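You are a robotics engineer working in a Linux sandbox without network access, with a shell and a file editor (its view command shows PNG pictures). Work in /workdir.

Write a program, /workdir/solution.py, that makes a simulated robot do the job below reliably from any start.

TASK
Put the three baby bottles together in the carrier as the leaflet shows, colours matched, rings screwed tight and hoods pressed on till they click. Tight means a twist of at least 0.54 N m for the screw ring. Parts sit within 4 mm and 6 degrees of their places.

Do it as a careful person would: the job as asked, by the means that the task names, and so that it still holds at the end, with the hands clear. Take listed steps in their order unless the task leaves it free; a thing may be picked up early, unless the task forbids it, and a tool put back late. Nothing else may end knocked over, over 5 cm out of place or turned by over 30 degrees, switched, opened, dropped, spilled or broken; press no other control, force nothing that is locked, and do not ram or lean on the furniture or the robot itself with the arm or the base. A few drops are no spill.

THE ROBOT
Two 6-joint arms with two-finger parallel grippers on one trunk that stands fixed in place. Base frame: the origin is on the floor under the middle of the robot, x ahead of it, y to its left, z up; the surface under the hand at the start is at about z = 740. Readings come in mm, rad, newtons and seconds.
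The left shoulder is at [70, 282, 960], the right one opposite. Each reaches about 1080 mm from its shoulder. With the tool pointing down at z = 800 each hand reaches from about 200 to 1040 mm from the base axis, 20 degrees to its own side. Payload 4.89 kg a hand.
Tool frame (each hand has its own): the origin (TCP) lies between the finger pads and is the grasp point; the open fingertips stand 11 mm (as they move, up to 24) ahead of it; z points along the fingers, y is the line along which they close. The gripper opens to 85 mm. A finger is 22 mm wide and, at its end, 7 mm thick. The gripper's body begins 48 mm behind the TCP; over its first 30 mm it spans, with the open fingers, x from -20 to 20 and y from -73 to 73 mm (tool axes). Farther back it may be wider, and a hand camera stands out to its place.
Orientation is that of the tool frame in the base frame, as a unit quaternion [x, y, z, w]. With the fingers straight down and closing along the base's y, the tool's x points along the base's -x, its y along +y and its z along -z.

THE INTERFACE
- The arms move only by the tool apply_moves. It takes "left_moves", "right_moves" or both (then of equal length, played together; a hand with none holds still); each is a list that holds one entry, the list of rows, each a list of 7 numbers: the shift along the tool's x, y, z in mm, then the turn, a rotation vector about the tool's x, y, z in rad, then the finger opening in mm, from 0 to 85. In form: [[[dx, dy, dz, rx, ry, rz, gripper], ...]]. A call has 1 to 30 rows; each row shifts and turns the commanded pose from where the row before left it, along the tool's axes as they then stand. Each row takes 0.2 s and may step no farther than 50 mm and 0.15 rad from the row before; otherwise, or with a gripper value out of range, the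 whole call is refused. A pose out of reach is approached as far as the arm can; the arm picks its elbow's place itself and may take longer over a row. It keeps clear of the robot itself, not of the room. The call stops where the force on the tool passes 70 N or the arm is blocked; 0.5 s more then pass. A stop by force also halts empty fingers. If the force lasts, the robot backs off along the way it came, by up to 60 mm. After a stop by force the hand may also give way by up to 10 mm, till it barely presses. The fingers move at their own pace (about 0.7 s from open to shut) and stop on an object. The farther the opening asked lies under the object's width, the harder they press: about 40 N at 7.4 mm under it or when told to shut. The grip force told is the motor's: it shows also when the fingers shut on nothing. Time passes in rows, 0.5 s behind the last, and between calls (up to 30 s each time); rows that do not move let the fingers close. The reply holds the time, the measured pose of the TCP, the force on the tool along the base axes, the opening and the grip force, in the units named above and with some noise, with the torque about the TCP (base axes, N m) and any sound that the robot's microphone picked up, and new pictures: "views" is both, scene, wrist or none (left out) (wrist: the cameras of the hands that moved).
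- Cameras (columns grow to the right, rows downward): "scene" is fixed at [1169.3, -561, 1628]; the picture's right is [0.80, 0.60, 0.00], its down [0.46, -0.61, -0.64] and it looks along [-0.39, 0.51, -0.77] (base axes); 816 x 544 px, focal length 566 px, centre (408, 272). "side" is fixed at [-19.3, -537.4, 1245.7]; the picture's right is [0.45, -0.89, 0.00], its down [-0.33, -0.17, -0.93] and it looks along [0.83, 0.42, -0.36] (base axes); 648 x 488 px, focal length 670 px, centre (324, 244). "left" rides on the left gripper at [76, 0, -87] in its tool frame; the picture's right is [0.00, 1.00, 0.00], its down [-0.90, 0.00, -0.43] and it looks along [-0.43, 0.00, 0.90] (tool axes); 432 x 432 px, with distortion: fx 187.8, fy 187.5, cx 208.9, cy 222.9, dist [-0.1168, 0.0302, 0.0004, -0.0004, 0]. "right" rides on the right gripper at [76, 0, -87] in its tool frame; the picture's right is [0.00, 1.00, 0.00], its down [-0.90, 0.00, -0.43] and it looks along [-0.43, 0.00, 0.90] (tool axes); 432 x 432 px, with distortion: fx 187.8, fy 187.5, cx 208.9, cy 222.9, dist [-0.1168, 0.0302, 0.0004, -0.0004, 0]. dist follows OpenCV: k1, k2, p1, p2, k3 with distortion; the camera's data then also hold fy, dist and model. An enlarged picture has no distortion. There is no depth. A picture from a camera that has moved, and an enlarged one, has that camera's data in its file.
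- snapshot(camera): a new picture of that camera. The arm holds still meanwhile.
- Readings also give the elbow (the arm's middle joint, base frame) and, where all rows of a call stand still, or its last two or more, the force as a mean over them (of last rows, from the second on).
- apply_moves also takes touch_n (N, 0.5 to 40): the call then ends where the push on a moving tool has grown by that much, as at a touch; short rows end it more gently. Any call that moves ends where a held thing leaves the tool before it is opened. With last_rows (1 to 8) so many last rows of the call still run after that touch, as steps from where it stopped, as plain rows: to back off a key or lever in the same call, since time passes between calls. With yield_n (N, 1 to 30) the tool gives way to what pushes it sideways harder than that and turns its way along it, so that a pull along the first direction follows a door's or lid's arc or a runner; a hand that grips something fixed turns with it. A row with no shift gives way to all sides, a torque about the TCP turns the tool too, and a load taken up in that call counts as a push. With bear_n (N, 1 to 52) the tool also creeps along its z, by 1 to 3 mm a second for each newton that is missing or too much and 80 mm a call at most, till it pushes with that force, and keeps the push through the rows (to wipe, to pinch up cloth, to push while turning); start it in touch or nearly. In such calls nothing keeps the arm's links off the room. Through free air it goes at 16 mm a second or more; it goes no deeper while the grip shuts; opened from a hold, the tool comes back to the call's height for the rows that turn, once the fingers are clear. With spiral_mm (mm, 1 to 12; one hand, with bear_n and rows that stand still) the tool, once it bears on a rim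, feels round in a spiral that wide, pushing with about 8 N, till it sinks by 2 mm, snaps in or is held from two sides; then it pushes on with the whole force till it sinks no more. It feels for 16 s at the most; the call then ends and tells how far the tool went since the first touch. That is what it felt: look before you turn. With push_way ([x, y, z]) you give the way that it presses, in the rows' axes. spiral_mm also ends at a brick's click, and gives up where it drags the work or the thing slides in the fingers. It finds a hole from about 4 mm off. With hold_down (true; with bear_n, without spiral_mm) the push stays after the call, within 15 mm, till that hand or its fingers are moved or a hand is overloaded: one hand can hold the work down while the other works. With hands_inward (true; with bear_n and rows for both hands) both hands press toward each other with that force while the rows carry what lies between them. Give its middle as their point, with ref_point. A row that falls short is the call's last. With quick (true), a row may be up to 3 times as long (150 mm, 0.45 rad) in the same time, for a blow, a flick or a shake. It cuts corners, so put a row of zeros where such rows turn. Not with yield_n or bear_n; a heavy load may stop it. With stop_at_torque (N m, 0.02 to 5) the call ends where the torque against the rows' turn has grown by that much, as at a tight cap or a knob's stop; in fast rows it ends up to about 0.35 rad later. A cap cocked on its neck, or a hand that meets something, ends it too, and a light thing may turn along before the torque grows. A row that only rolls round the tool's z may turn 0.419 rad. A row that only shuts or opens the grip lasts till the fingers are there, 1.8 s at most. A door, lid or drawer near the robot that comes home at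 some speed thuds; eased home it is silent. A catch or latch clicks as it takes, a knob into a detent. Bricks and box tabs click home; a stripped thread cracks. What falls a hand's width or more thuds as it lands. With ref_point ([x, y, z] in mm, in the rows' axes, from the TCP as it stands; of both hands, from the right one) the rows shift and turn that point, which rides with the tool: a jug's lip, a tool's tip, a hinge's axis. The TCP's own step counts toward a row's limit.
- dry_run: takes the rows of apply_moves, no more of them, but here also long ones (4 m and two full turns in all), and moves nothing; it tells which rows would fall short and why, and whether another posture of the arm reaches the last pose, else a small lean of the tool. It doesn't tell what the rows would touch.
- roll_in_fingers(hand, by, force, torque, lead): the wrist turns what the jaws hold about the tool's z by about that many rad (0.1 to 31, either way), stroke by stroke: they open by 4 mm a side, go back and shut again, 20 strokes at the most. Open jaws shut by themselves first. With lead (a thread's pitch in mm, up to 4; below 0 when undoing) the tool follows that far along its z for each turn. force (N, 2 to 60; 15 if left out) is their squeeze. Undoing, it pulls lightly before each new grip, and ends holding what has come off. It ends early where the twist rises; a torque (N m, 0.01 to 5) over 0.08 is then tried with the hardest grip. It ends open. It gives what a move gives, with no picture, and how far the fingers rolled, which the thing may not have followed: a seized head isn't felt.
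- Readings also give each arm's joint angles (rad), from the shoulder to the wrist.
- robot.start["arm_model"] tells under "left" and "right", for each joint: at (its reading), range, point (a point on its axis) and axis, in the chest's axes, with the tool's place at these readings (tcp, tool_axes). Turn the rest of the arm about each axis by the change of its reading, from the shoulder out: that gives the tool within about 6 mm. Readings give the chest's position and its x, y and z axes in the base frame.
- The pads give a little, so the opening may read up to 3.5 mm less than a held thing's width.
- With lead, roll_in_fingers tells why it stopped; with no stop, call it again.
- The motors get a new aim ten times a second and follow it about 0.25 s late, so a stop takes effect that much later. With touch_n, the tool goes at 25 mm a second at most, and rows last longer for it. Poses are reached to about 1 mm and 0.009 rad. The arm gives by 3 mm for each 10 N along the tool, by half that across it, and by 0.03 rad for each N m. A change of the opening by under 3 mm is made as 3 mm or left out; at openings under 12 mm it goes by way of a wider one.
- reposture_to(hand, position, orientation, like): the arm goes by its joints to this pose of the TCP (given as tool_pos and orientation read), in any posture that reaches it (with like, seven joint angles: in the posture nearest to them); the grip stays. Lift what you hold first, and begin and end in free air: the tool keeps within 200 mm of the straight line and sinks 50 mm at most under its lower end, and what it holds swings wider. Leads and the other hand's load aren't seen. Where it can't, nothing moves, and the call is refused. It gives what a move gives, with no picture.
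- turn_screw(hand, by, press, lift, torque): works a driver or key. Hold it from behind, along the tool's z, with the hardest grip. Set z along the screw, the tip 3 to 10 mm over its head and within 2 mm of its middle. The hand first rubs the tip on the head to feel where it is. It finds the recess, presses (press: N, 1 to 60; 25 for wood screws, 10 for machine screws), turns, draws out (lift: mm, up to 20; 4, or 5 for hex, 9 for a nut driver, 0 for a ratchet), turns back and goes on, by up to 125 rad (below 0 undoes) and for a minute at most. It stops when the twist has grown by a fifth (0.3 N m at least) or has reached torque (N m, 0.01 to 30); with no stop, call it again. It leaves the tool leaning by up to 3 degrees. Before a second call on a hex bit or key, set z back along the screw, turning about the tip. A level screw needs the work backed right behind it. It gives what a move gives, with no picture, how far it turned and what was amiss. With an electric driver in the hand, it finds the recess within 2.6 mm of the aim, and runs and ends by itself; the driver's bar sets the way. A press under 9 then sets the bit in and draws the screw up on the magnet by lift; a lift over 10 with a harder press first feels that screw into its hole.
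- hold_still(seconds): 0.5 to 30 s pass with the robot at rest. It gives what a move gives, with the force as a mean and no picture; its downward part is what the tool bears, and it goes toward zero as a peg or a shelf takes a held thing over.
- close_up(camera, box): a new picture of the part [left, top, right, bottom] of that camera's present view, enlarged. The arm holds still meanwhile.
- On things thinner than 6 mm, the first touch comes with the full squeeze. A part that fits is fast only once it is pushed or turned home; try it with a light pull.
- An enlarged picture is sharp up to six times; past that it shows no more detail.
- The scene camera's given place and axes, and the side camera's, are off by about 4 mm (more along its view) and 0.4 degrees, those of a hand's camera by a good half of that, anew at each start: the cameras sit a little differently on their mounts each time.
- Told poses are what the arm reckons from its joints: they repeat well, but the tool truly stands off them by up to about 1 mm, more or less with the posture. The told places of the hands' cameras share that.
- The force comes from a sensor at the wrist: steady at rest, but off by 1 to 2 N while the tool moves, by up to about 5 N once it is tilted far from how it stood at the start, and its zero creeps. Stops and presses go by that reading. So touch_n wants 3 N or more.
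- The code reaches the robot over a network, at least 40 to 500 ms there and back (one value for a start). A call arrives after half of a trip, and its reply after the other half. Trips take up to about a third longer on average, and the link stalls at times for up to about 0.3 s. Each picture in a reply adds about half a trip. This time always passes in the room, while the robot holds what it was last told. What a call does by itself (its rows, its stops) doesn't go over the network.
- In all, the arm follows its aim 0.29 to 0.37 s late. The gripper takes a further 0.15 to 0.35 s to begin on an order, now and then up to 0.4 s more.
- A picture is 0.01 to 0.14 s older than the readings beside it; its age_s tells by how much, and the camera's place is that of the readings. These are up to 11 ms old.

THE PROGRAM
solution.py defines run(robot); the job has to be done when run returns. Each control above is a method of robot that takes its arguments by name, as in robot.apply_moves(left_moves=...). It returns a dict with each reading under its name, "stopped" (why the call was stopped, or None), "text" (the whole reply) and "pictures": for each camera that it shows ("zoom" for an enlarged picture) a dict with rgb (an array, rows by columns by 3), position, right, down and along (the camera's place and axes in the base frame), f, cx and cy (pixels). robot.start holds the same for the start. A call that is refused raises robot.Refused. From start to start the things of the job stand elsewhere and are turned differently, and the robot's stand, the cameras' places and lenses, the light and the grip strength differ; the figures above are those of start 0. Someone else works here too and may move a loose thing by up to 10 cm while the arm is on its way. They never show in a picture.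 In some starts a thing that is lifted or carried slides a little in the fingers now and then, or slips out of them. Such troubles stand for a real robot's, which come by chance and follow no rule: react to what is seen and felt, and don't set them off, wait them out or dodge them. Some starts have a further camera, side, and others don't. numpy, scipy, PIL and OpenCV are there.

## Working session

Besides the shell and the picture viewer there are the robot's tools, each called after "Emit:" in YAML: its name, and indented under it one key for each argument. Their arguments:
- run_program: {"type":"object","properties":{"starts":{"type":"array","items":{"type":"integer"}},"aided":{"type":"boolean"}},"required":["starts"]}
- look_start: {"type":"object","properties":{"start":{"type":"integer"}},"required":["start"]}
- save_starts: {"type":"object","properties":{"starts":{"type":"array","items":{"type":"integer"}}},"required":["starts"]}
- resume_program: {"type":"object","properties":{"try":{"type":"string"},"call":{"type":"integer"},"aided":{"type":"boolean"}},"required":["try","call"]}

Start 0 reads:
clock: 0.0
left_tool_pos: [673.9, 327.5, 999.7]
left_orientation: [0.001, 1.0, 0.0, 0.0]
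left_force: [0.0, 0.0, 0.0]
left_ft_torque: [0.0, 0.0, 0.0]
left_finger_gap: 85.2
left_grasp_force: 0.1
left_joint angles: [-0.068, 0.319, 0.0, 1.567, 1.887, 1.571, -0.07]
left_elbow: [194.0, 422.0, 1364.1]
right_tool_pos: [694.2, -333.9, 1020.1]
right_orientation: [0.001, 1.0, 0.0, 0.001]
right_force: [0.0, 0.0, 0.0]
right_ft_torque: [0.0, 0.0, 0.0]
right_finger_gap: 85.2
right_grasp_force: 0.2
right_joint angles: [-0.075, 0.351, 0.0, 1.471, 1.822, 1.571, -0.073]
right_elbow: [206.2, -424.0, 1359.2]
chest position: [0.1, 0.1, 960.0]
chest axes: [[1.0, -0.0004, 0.0], [0.0004, 1.0, 0.0], [0.0, 0.0, 1.0]]
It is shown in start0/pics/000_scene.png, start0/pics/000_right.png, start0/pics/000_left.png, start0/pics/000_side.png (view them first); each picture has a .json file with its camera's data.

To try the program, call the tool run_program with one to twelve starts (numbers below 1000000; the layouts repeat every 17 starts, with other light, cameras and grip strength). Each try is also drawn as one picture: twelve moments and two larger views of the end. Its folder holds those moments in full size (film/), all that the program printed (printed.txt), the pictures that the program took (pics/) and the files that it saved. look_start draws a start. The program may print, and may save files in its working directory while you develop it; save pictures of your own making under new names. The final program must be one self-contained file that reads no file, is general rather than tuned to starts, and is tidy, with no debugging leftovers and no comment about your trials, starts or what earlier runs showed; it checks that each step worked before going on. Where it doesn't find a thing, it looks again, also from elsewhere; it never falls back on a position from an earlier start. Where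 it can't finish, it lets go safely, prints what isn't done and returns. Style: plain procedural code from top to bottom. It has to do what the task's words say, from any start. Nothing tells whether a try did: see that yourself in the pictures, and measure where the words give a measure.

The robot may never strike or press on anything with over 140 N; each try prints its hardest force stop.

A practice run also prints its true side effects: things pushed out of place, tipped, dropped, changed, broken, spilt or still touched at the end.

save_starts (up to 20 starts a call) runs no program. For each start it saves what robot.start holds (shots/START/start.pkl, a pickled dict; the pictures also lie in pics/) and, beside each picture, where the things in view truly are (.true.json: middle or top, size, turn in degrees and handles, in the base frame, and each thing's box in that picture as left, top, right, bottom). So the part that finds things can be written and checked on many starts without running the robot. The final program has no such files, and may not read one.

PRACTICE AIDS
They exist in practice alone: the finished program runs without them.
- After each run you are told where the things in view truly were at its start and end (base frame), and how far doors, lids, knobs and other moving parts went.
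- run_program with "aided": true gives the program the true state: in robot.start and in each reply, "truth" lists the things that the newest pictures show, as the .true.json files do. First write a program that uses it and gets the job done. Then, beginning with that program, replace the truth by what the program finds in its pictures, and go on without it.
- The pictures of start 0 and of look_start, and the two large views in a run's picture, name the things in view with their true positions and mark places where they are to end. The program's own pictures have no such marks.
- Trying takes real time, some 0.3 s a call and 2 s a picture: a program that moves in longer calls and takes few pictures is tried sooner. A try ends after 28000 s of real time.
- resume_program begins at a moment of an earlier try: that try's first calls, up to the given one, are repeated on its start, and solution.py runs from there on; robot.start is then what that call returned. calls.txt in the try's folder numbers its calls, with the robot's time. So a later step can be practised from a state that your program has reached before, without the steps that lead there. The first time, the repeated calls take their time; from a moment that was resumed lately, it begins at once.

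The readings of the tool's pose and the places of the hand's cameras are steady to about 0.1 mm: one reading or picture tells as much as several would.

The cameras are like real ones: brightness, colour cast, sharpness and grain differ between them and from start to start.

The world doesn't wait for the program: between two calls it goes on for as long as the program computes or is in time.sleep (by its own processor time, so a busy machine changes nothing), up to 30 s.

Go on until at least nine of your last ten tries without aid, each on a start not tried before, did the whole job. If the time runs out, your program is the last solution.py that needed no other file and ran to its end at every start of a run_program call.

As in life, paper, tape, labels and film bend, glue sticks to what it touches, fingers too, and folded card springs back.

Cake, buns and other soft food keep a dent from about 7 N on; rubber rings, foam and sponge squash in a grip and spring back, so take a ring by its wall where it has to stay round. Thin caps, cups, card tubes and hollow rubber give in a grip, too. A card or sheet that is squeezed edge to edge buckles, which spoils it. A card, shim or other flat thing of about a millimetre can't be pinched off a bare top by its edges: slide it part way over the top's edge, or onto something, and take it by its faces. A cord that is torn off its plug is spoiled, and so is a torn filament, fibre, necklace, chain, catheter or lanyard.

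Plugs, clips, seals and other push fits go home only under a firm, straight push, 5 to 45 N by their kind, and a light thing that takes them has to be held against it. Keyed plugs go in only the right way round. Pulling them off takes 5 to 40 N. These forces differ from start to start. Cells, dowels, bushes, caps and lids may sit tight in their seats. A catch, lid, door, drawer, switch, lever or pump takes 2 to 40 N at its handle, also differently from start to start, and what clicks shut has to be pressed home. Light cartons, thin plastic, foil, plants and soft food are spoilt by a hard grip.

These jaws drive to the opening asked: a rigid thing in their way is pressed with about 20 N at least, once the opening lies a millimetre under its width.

```bash
cd /workdir; ls -laR . | head -50; cat start0/pics/*.json; nproc; free -g; python3 -c "import cv2, scipy, numpy; print(cv2.__version__, scipy.__version__, numpy.__version__)"
```

```text
.:
total 16
drwxr-xr-x  4 agent agent 4096 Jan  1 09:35 .
drwxr-xr-x 22 root  root  4096 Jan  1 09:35 ..
drwxr-xr-x  2 agent agent 4096 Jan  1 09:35 pics
drwxr-xr-x  3 agent agent 4096 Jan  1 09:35 start0

./pics:
total 8
drwxr-xr-x 2 agent agent 4096 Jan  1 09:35 .
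drwxr-xr-x 4 agent agent 4096 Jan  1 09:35 ..

./start0:
total 12
drwxr-xr-x 3 agent agent 4096 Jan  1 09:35 .
drwxr-xr-x 4 agent agent 4096 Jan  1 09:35 ..
drwxr-xr-x 2 agent agent 4096 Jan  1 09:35 pics

./start0/pics:
total 1632
drwxr-xr-x 2 agent agent   4096 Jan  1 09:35 .
drwxr-xr-x 3 agent agent   4096 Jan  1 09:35 ..
-rw-r--r-- 1 agent agent    271 Jan  1  1970 000_left.json
-rw-r--r-- 1 agent agent 248781 Jan  1  1970 000_left.png
-rw-r--r-- 1 agent agent    275 Jan  1  1970 000_right.json
-rw-r--r-- 1 agent agent 245585 Jan  1  1970 000_right.png
-rw-r--r-- 1 agent agent    196 Jan  1  1970 000_scene.json
-rw-r--r-- 1 agent agent 634464 Jan  1  1970 000_scene.png
-rw-r--r-- 1 agent agent    195 Jan  1  1970 000_side.json
-rw-r--r-- 1 agent agent 513392 Jan  1  1970 000_side.png
{"position": [598.8, 327.9, 1086.1], "right": [0.0008, 1.0, 0.0007], "down": [0.9021, -0.001, 0.4316], "along": [0.4316, 0.0003, -0.9021], "f": 187.8, "cx": 208.9, "cy": 222.9, "fy": 187.5, "dist": [-0.1168, 0.0302, 0.0004, -0.0004, 0], "model": "radial", "age_s": 0.039}{"position": [618.6, -333.7, 1106.4], "right": [0.0019, 1.0, -0.0004], "down": [0.9018, -0.0015, 0.4322], "along": [0.4322, -0.0012, -0.9018], "f": 187.8, "cx": 208.9, "cy": 222.9, "fy": 187.5, "dist": [-0.1168, 0.0302, 0.0004, -0.0004, 0], "model": "radial", "age_s": 0.051}{"position": [1169.3, -561.0, 1628.0], "right": [0.7979, 0.6028, 0.0], "down": [0.4611, -0.6105, -0.644], "along": [-0.3881, 0.5138, -0.7651], "f": 566.1, "cx": 408.0, "cy": 272.0, "age_s": 0.055}{"position": [-19.3, -537.4, 1245.7], "right": [0.4524, -0.8918, 0.0], "down": [-0.3254, -0.1651, -0.931], "along": [0.8303, 0.4212, -0.3649], "f": 670.4, "cx": 324.0, "cy": 244.0, "age_s": 0.03}2
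               total        used        free      shared  buff/cache   available
Mem:               3           0           3           0           0           3
Swap:              0           0           0
4.12.0 1.16.1 2.3.5
```

View /workdir/start0/pics/000_scene.png

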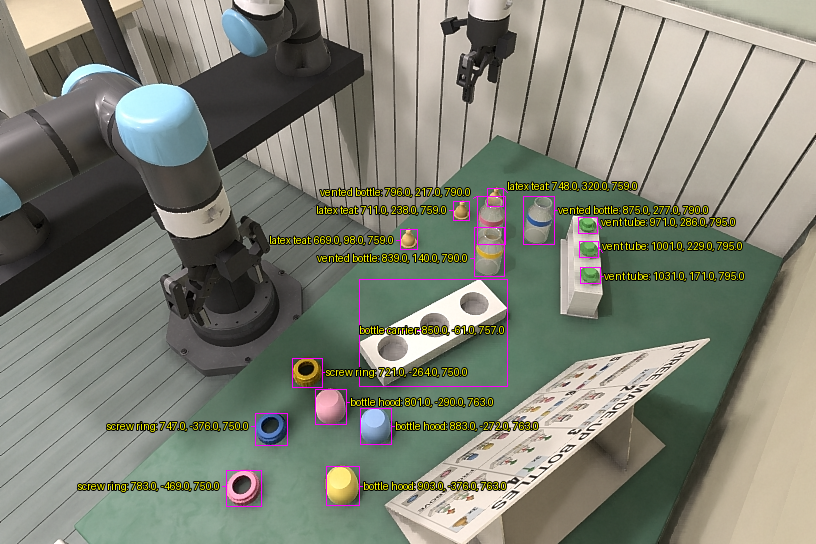

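View /workdir/start0/pics/000_right.png

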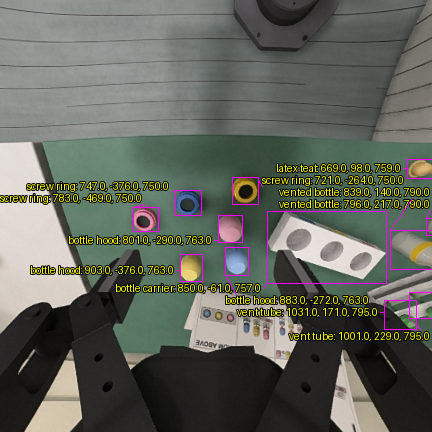

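View /workdir/start0/pics/000_left.png

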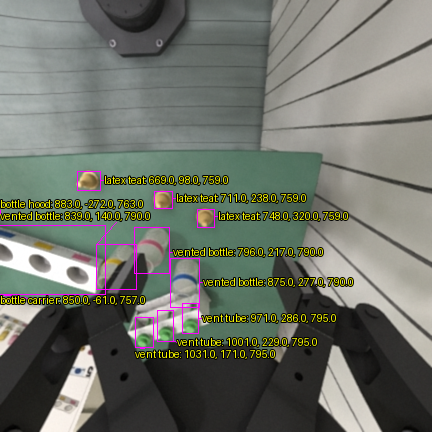

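View /workdir/start0/pics/000_side.png

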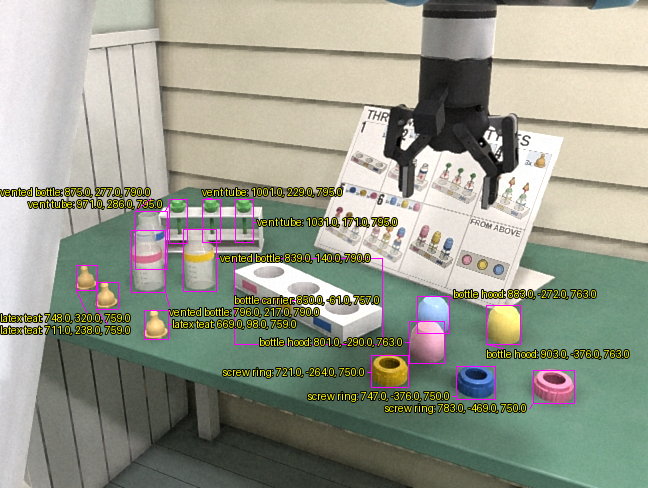

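Emit:
save_starts:
  starts: [0,1,2,3,4,5,6,7,8,9,10,11,12,13,14,15,16]

```text
shots/0: start.pkl, pics/000_scene.true.json, pics/000_right.true.json, pics/000_left.true.json, pics/000_side.true.json
shots/1: start.pkl, pics/000_scene.true.json, pics/000_right.true.json, pics/000_left.true.json, pics/000_side.true.json
shots/2: start.pkl, pics/000_scene.true.json, pics/000_right.true.json, pics/000_left.true.json, pics/000_side.true.json
shots/3: start.pkl, pics/000_scene.true.json, pics/000_right.true.json, pics/000_left.true.json, pics/000_side.true.json
shots/4: start.pkl, pics/000_scene.true.json, pics/000_right.true.json, pics/000_left.true.json, pics/000_side.true.json
shots/5: start.pkl, pics/000_scene.true.json, pics/000_right.true.json, pics/000_left.true.json, pics/000_side.true.json
shots/6: start.pkl, pics/000_scene.true.json, pics/000_right.true.json, pics/000_left.true.json, pics/000_side.true.json
shots/7: start.pkl, pics/000_scene.true.json, pics/000_right.true.json, pics/000_left.true.json, pics/000_side.true.json
shots/8: start.pkl, pics/000_scene.true.json, pics/000_right.true.json, pics/000_left.true.json, pics/000_side.true.json
shots/9: start.pkl, pics/000_scene.true.json, pics/000_right.true.json, pics/000_left.true.json, pics/000_side.true.json
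shots/10: start.pkl, pics/000_scene.true.json, pics/000_right.true.json, pics/000_left.true.json, pics/000_side.true.json
shots/11: start.pkl, pics/000_scene.true.json, pics/000_right.true.json, pics/000_left.true.json, pics/000_side.true.json
shots/12: start.pkl, pics/000_scene.true.json, pics/000_right.true.json, pics/000_left.true.json, pics/000_side.true.json
shots/13: start.pkl, pics/000_scene.true.json, pics/000_right.true.json, pics/000_left.true.json, pics/000_side.true.json
shots/14: start.pkl, pics/000_scene.true.json, pics/000_right.true.json, pics/000_left.true.json, pics/000_side.true.json
shots/15: start.pkl, pics/000_scene.true.json, pics/000_right.true.json, pics/000_left.true.json, pics/000_side.true.json
shots/16: start.pkl, pics/000_scene.true.json, pics/000_right.true.json, pics/000_left.true.json, pics/000_side.true.json
```

```bash
cd /workdir; ls -R shots | head -40; cat shots/0/pics/*scene*.true.json
```

```text
shots:
0
1
10
11
12
13
14
15
16
2
3
4
5
6
7
8
9

shots/0:
pics
start.pkl

shots/0/pics:
000_left.json
000_left.png
000_left.true.json
000_right.json
000_right.png
000_right.true.json
000_scene.json
000_scene.png
000_scene.true.json
000_side.json
000_side.png
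000_side.true.json

shots/1:
pics
start.pkl
{"time_s": 0.0, "things": [{"name": "bottle carrier", "centre": [850.0, -61.0, 757.0], "size": [270.0, 84.0, 34.0], "yaw": -110.0, "tilt": 0, "foot_top_z": [740.0, 774.0], "box": [359, 279, 507, 386]}, {"name": "vented bottle", "centre": [796.0, 217.0, 790.0], "size": [52.0, 52.0, 100.0], "yaw": -83.0, "tilt": 0, "foot_top_z": [740.0, 840.0], "box": [477, 196, 505, 244]}, {"name": "vent tube", "centre": [971.0, 286.0, 795.0], "size": [35.0, 35.0, 88.0], "yaw": -62.0, "tilt": 0, "foot_top_z": [751.0, 839.0], "box": [578, 217, 597, 233]}, {"name": "latex teat", "centre": [748.0, 320.0, 759.0], "size": [35.0, 35.0, 39.0], "yaw": -62.0, "tilt": 0, "foot_top_z": [740.0, 779.0], "box": [487, 188, 503, 206]}, {"name": "vented bottle", "centre": [839.0, 140.0, 790.0], "size": [52.0, 52.0, 100.0], "yaw": -94.0, "tilt": 0, "foot_top_z": [740.0, 840.0], "box": [474, 227, 504, 276]}, {"name": "vent tube", "centre": [1001.0, 229.0, 795.0], "size": [35.0, 35.0, 88.0], "yaw": -62.0, "tilt": 0, "foot_top_z": [751.0, 839.0], "box": [579, 241, 598, 257]}, {"name": "latex teat", "centre": [711.0, 238.0, 759.0], "size": [35.0, 35.0, 39.0], "yaw": -105.0, "tilt": 0, "foot_top_z": [740.0, 779.0], "box": [453, 201, 469, 220]}, {"name": "vented bottle", "centre": [875.0, 277.0, 790.0], "size": [52.0, 52.0, 100.0], "yaw": -95.0, "tilt": 0, "foot_top_z": [740.0, 840.0], "box": [523, 196, 554, 244]}, {"name": "vent tube", "centre": [1031.0, 171.0, 795.0], "size": [35.0, 35.0, 88.0], "yaw": -62.0, "tilt": 0, "foot_top_z": [751.0, 839.0], "box": [580, 267, 600, 283]}, {"name": "latex teat", "centre": [669.0, 98.0, 759.0], "size": [35.0, 35.0, 39.0], "yaw": -78.0, "tilt": 0, "foot_top_z": [740.0, 779.0], "box": [400, 229, 417, 249]}, {"name": "screw ring",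 "centre": [783.0, -469.0, 750.0], "size": [49.0, 49.0, 21.0], "yaw": -55.0, "tilt": 0, "foot_top_z": [740.0, 761.0], "box": [226, 470, 261, 506]}, {"name": "bottle hood", "centre": [801.0, -290.0, 763.0], "size": [49.0, 49.0, 46.0], "yaw": -79.0, "tilt": 0, "foot_top_z": [740.0, 786.0], "box": [315, 389, 346, 424]}, {"name": "screw ring", "centre": [721.0, -264.0, 750.0], "size": [49.0, 49.0, 21.0], "yaw": -82.0, "tilt": 0, "foot_top_z": [740.0, 761.0], "box": [292, 358, 322, 387]}, {"name": "bottle hood", "centre": [903.0, -376.0, 763.0], "size": [49.0, 49.0, 46.0], "yaw": -84.0, "tilt": 0, "foot_top_z": [740.0, 786.0], "box": [326, 466, 359, 505]}, {"name": "screw ring", "centre": [747.0, -376.0, 750.0], "size": [49.0, 49.0, 21.0], "yaw": -87.0, "tilt": 0, "foot_top_z": [740.0, 761.0], "box": [255, 413, 287, 445]}, {"name": "bottle hood", "centre": [883.0, -272.0, 763.0], "size": [49.0, 49.0, 46.0], "yaw": -64.0, "tilt": 0, "foot_top_z": [740.0, 786.0], "box": [360, 408, 391, 444]}]}
```

```bash
cd /workdir; mkdir -p dev; cat > dev/mont.py <<'E'
import pickle, numpy as np, cv2, json
ims=[]
for s in range(17):
    d=pickle.load(open(f'shots/{s}/start.pkl','rb'))
    if s==0:
        print(d.keys()); print(d['text']); print({k:v for k,v in d.items() if k not in('pictures','text')})
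        print({k:v for k,v in d['pictures']['left'].items() if k!='rgb'})
    im=d['pictures']['scene']['rgb'].copy()
    print(s,{k:(v['rgb'].shape,round(v['f'])) for k,v in d['pictures'].items()}, d['pictures']['scene']['position'], d['left_tool_pos'], d['right_tool_pos'],d['chest position'])
    cv2.putText(im,str(s),(10,40),0,1.3,(255,0,0),3)
    ims.append(cv2.resize(im,(816,544)))
while len(ims)%6: ims.append(ims[0]*0)
for k in range(3):
    g=ims[k*6:k*6+6]
    cv2.imwrite(f'dev/m{k}.png',np.vstack([np.hstack(g[i*2:i*2+2]) for i in range(3)])[:,:,::-1])
E
python3 dev/mont.py
```

```text
dict_keys(['stopped', 'text', 'clock', 'left_tool_pos', 'left_orientation', 'left_force', 'left_ft_torque', 'left_finger_gap', 'left_grasp_force', 'left_joint angles', 'left_elbow', 'right_tool_pos', 'right_orientation', 'right_force', 'right_ft_torque', 'right_finger_gap', 'right_grasp_force', 'right_joint angles', 'right_elbow', 'chest position', 'chest axes', 'pictures', 'arm_model'])
clock: 0.0
left_tool_pos: [673.9, 327.5, 999.7]
left_orientation: [0.001, 1.0, 0.0, 0.0]
left_force: [0.0, 0.0, 0.0]
left_ft_torque: [0.0, 0.0, 0.0]
left_finger_gap: 85.2
left_grasp_force: 0.1
left_joint angles: [-0.068, 0.319, 0.0, 1.567, 1.887, 1.571, -0.07]
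left_elbow: [194.0, 422.0, 1364.1]
right_tool_pos: [694.2, -333.9, 1020.1]
right_orientation: [0.001, 1.0, 0.0, 0.001]
right_force: [0.0, 0.0, 0.0]
right_ft_torque: [0.0, 0.0, 0.0]
right_finger_gap: 85.2
right_grasp_force: 0.2
right_joint angles: [-0.075, 0.351, 0.0, 1.471, 1.822, 1.571, -0.073]
right_elbow: [206.2, -424.0, 1359.2]
chest position: [0.1, 0.1, 960.0]
chest axes: [[1.0, -0.0004, 0.0], [0.0004, 1.0, 0.0], [0.0, 0.0, 1.0]]
{'stopped': None, 'clock': 0.0, 'left_tool_pos': [673.9, 327.5, 999.7], 'left_orientation': [0.001, 1.0, 0.0, 0.0], 'left_force': [0.0, 0.0, 0.0], 'left_ft_torque': [0.0, 0.0, 0.0], 'left_finger_gap': 85.2, 'left_grasp_force': 0.1, 'left_joint angles': [-0.068, 0.319, 0.0, 1.567, 1.887, 1.571, -0.07], 'left_elbow': [194.0, 422.0, 1364.1], 'right_tool_pos': [694.2, -333.9, 1020.1], 'right_orientation': [0.001, 1.0, 0.0, 0.001], 'right_force': [0.0, 0.0, 0.0], 'right_ft_torque': [0.0, 0.0, 0.0], 'right_finger_gap': 85.2, 'right_grasp_force': 0.2, 'right_joint angles': [-0.075, 0.351, 0.0, 1.471, 1.822, 1.571, -0.073], 'right_elbow': [206.2, -424.0, 1359.2], 'chest position': [0.1, 0.1, 960.0], 'chest axes': [[1.0, -0.0004, 0.0], [0.0004, 1.0, 0.0], [0.0, 0.0, 1.0]], 'arm_model': {'left': {'at': [-0.06859, 0.31922, 0.0, 1.56765, 1.88705, 1.57132, -0.06912], 'range': [[-2.96706, 2.96706], [-1.65806, 1.95477], [0.0, 0.0], [0.03491, 2.86234], [-1.15192, 4.76475], [-2.96706, 2.96706], [-3.05433, 3.05433]], 'point': [[60.0, 420.0, 0.0], [69.5, 282.3, 0.0], [69.5, 282.3, 0.0], [193.5, 422.1, 403.5], [565.2, 447.7, 281.7], [573.9, 321.0, 281.7], [673.7, 327.9, 181.8]], 'axis': [[0.0, 0.0, -1.0], [-0.0685, 0.9977, 0.0], [0.0, 0.0, 0.0], [-0.0685, 0.9977, 0.0], [0.0685, -0.9977, 0.0], [0.9977, 0.0685, 0.0003], [-0.0003, -0.0006, 1.0]], 'slides': [False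, False, False, False, False, False, False], 'tcp': [673.8, 327.9, 39.7], 'tool_axes': [[-1.0, 0.0006, -0.0003], [0.0006, 1.0, 0.0006], [0.0003, 0.0006, -1.0]]}, 'right': {'at': [-0.07557, 0.35064, 0.0, 1.47079, 1.82265, 1.57115, -0.07418], 'range': [[-2.96706, 2.96706], [-1.65806, 1.95477], [0.0, 0.0], [0.03491, 2.86234], [-1.15192, 4.76475], [-2.96706, 2.96706], [-3.05433, 3.05433]], 'point': [[60.0, -420.0, 0.0], [70.4, -282.4, 0.0], [70.4, -282.4, 0.0], [206.1, -424.0, 399.1], [584.8, -452.7, 301.9], [594.4, -326.1, 301.9], [694.2, -333.7, 202.0]], 'axis': [[0.0, 0.0, 1.0], [0.0755, 0.9971, 0.0], [0.0, 0.0, 0.0], [0.0755, 0.9971, 0.0], [-0.0755, -0.9971, 0.0], [-0.9971, 0.0755, -0.0011], [0.0011, -0.0004, -1.0]], 'slides': [False, False, False, False, False, False, False], 'tcp': [694.3, -333.7, 60.0], 'tool_axes': [[-1.0, 0.0015, -0.0011], [0.0015, 1.0, -0.0004], [0.0011, -0.0004, -1.0]]}}}
{'position': array([ 598.8,  327.9, 1086.1]), 'right': array([8.e-04, 1.e+00, 7.e-04]), 'down': array([ 0.9021, -0.001 ,  0.4316]), 'along': array([ 4.316e-01,  3.000e-04, -9.021e-01]), 'f': 187.8, 'cx': 208.9, 'cy': 222.9, 'fy': 187.5, 'dist': array([-0.1168,  0.0302,  0.0004, -0.0004,  0.    ]), 'model': 'radial', 'age_s': 0.039}
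0 {'scene': ((544, 816, 3), 566), 'right': ((432, 432, 3), 188), 'left': ((432, 432, 3), 188), 'side': ((488, 648, 3), 670)} [1169.3 -561.  1628. ] [673.9, 327.5, 999.7] [694.2, -333.9, 1020.1] [0.1, 0.1, 960.0]
1 {'scene': ((544, 816, 3), 572), 'right': ((432, 432, 3), 188), 'left': ((432, 432, 3), 188), 'side': ((488, 648, 3), 670)} [ 625.3 -853.  1441.7] [525.2, 196.0, 1076.4] [541.3, -257.6, 1039.9] [-0.0, -0.1, 959.9]
2 {'scene': ((544, 816, 3), 608), 'right': ((432, 432, 3), 188), 'left': ((432, 432, 3), 188), 'side': ((488, 648, 3), 670)} [ 508.1 -832.6 1373.4] [636.7, 229.4, 1045.9] [552.2, -238.5, 1002.1] [-0.1, 0.0, 960.2]
3 {'scene': ((544, 816, 3), 560), 'right': ((432, 432, 3), 188), 'left': ((432, 432, 3), 188), 'side': ((488, 648, 3), 670)} [ 634.6 -796.4 1489. ] [564.9, 199.3, 1024.7] [625.2, -248.4, 1077.7] [-0.1, -0.0, 959.9]
4 {'scene': ((544, 816, 3), 708), 'right': ((432, 432, 3), 188), 'left': ((432, 432, 3), 188), 'side': ((488, 648, 3), 670)} [ 314.8 -759.8 1408.9] [563.4, 196.3, 1011.9] [613.8, -219.6, 1066.6] [-0.1, -0.1, 960.1]
5 {'scene': ((544, 816, 3), 747), 'right': ((432, 432, 3), 188), 'left': ((432, 432, 3), 188), 'side': ((488, 648, 3), 540)} [  558.9 -1425.5  1883.6] [632.1, 191.5, 1065.0] [492.7, -268.0, 1065.0] [-0.2, -0.3, 959.9]
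6 {'scene': ((544, 816, 3), 747), 'right': ((432, 432, 3), 188), 'left': ((432, 432, 3), 188), 'side': ((488, 648, 3), 670)} [  229.1 -1028.1  1578.6] [643.4, 257.1, 1048.6] [556.1, -279.5, 1071.5] [-0.2, 0.1, 959.9]
7 {'scene': ((544, 816, 3), 540), 'right': ((432, 432, 3), 188), 'left': ((432, 432, 3), 188), 'side': ((488, 648, 3), 670)} [ 779.4 -828.3 1428. ] [533.3, 175.7, 1004.5] [566.4, -288.2, 1001.3] [-0.1, 0.0, 960.0]
8 {'scene': ((544, 816, 3), 596), 'right': ((432, 432, 3), 188), 'left': ((432, 432, 3), 188), 'side': ((488, 648, 3), 670)} [ 641.9 -841.8 1382.6] [530.0, 298.9, 1093.5] [623.4, -263.4, 1076.2] [0.1, -0.0, 959.9]
9 {'scene': ((544, 816, 3), 498), 'right': ((432, 432, 3), 188), 'left': ((432, 432, 3), 188), 'side': ((488, 648, 3), 596)} [ 807.8 -633.6 1705.2] [598.2, 238.1, 1048.4] [580.6, -203.1, 1095.1] [-0.2, 0.0, 959.9]
10 {'scene': ((544, 816, 3), 564), 'right': ((432, 432, 3), 188), 'left': ((432, 432, 3), 188), 'side': ((488, 648, 3), 670)} [ 484.5 -789.2 1519.5] [586.9, 299.7, 1055.9] [555.7, -276.9, 1023.6] [-0.1, -0.2, 960.1]
11 {'scene': ((544, 816, 3), 597), 'right': ((432, 432, 3), 188), 'left': ((432, 432, 3), 188), 'side': ((488, 648, 3), 574)} [1210.3 -410.9 1681. ] [634.2, 280.5, 1064.8] [635.4, -299.1, 1065.9] [0.0, -0.1, 960.1]
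12 {'scene': ((544, 816, 3), 559), 'right': ((432, 432, 3), 188), 'left': ((432, 432, 3), 188), 'side': ((488, 648, 3), 670)} [ 522.8 -818.8 1462.2] [550.7, 291.2, 1050.5] [559.0, -238.2, 1075.6] [0.2, 0.1, 959.9]
13 {'scene': ((544, 816, 3), 540), 'right': ((432, 432, 3), 188), 'left': ((432, 432, 3), 188), 'side': ((488, 648, 3), 574)} [1191.5 -521.5 1530.1] [572.2, 189.8, 1048.4] [582.1, -269.4, 1008.2] [-0.0, 0.2, 960.1]
14 {'scene': ((544, 816, 3), 535), 'right': ((432, 432, 3), 188), 'left': ((432, 432, 3), 188), 'side': ((488, 648, 3), 655)} [1131.  -450.6 1645.5] [548.5, 233.5, 1050.9] [661.9, -204.2, 1022.7] [-0.0, 0.0, 959.8]
15 {'scene': ((544, 816, 3), 661), 'right': ((432, 432, 3), 188), 'left': ((432, 432, 3), 188), 'side': ((488, 648, 3), 670)} [ 453.9 -844.6 1458.4] [630.8, 204.5, 1062.5] [582.0, -225.1, 1083.1] [-0.0, 0.2, 960.1]
16 {'scene': ((544, 816, 3), 531), 'right': ((432, 432, 3), 188), 'left': ((432, 432, 3), 188), 'side': ((488, 648, 3), 670)} [ 548.1 -794.1 1457.3] [647.2, 274.2, 987.2] [520.8, -206.9, 1079.4] [-0.1, 0.2, 959.9]
```

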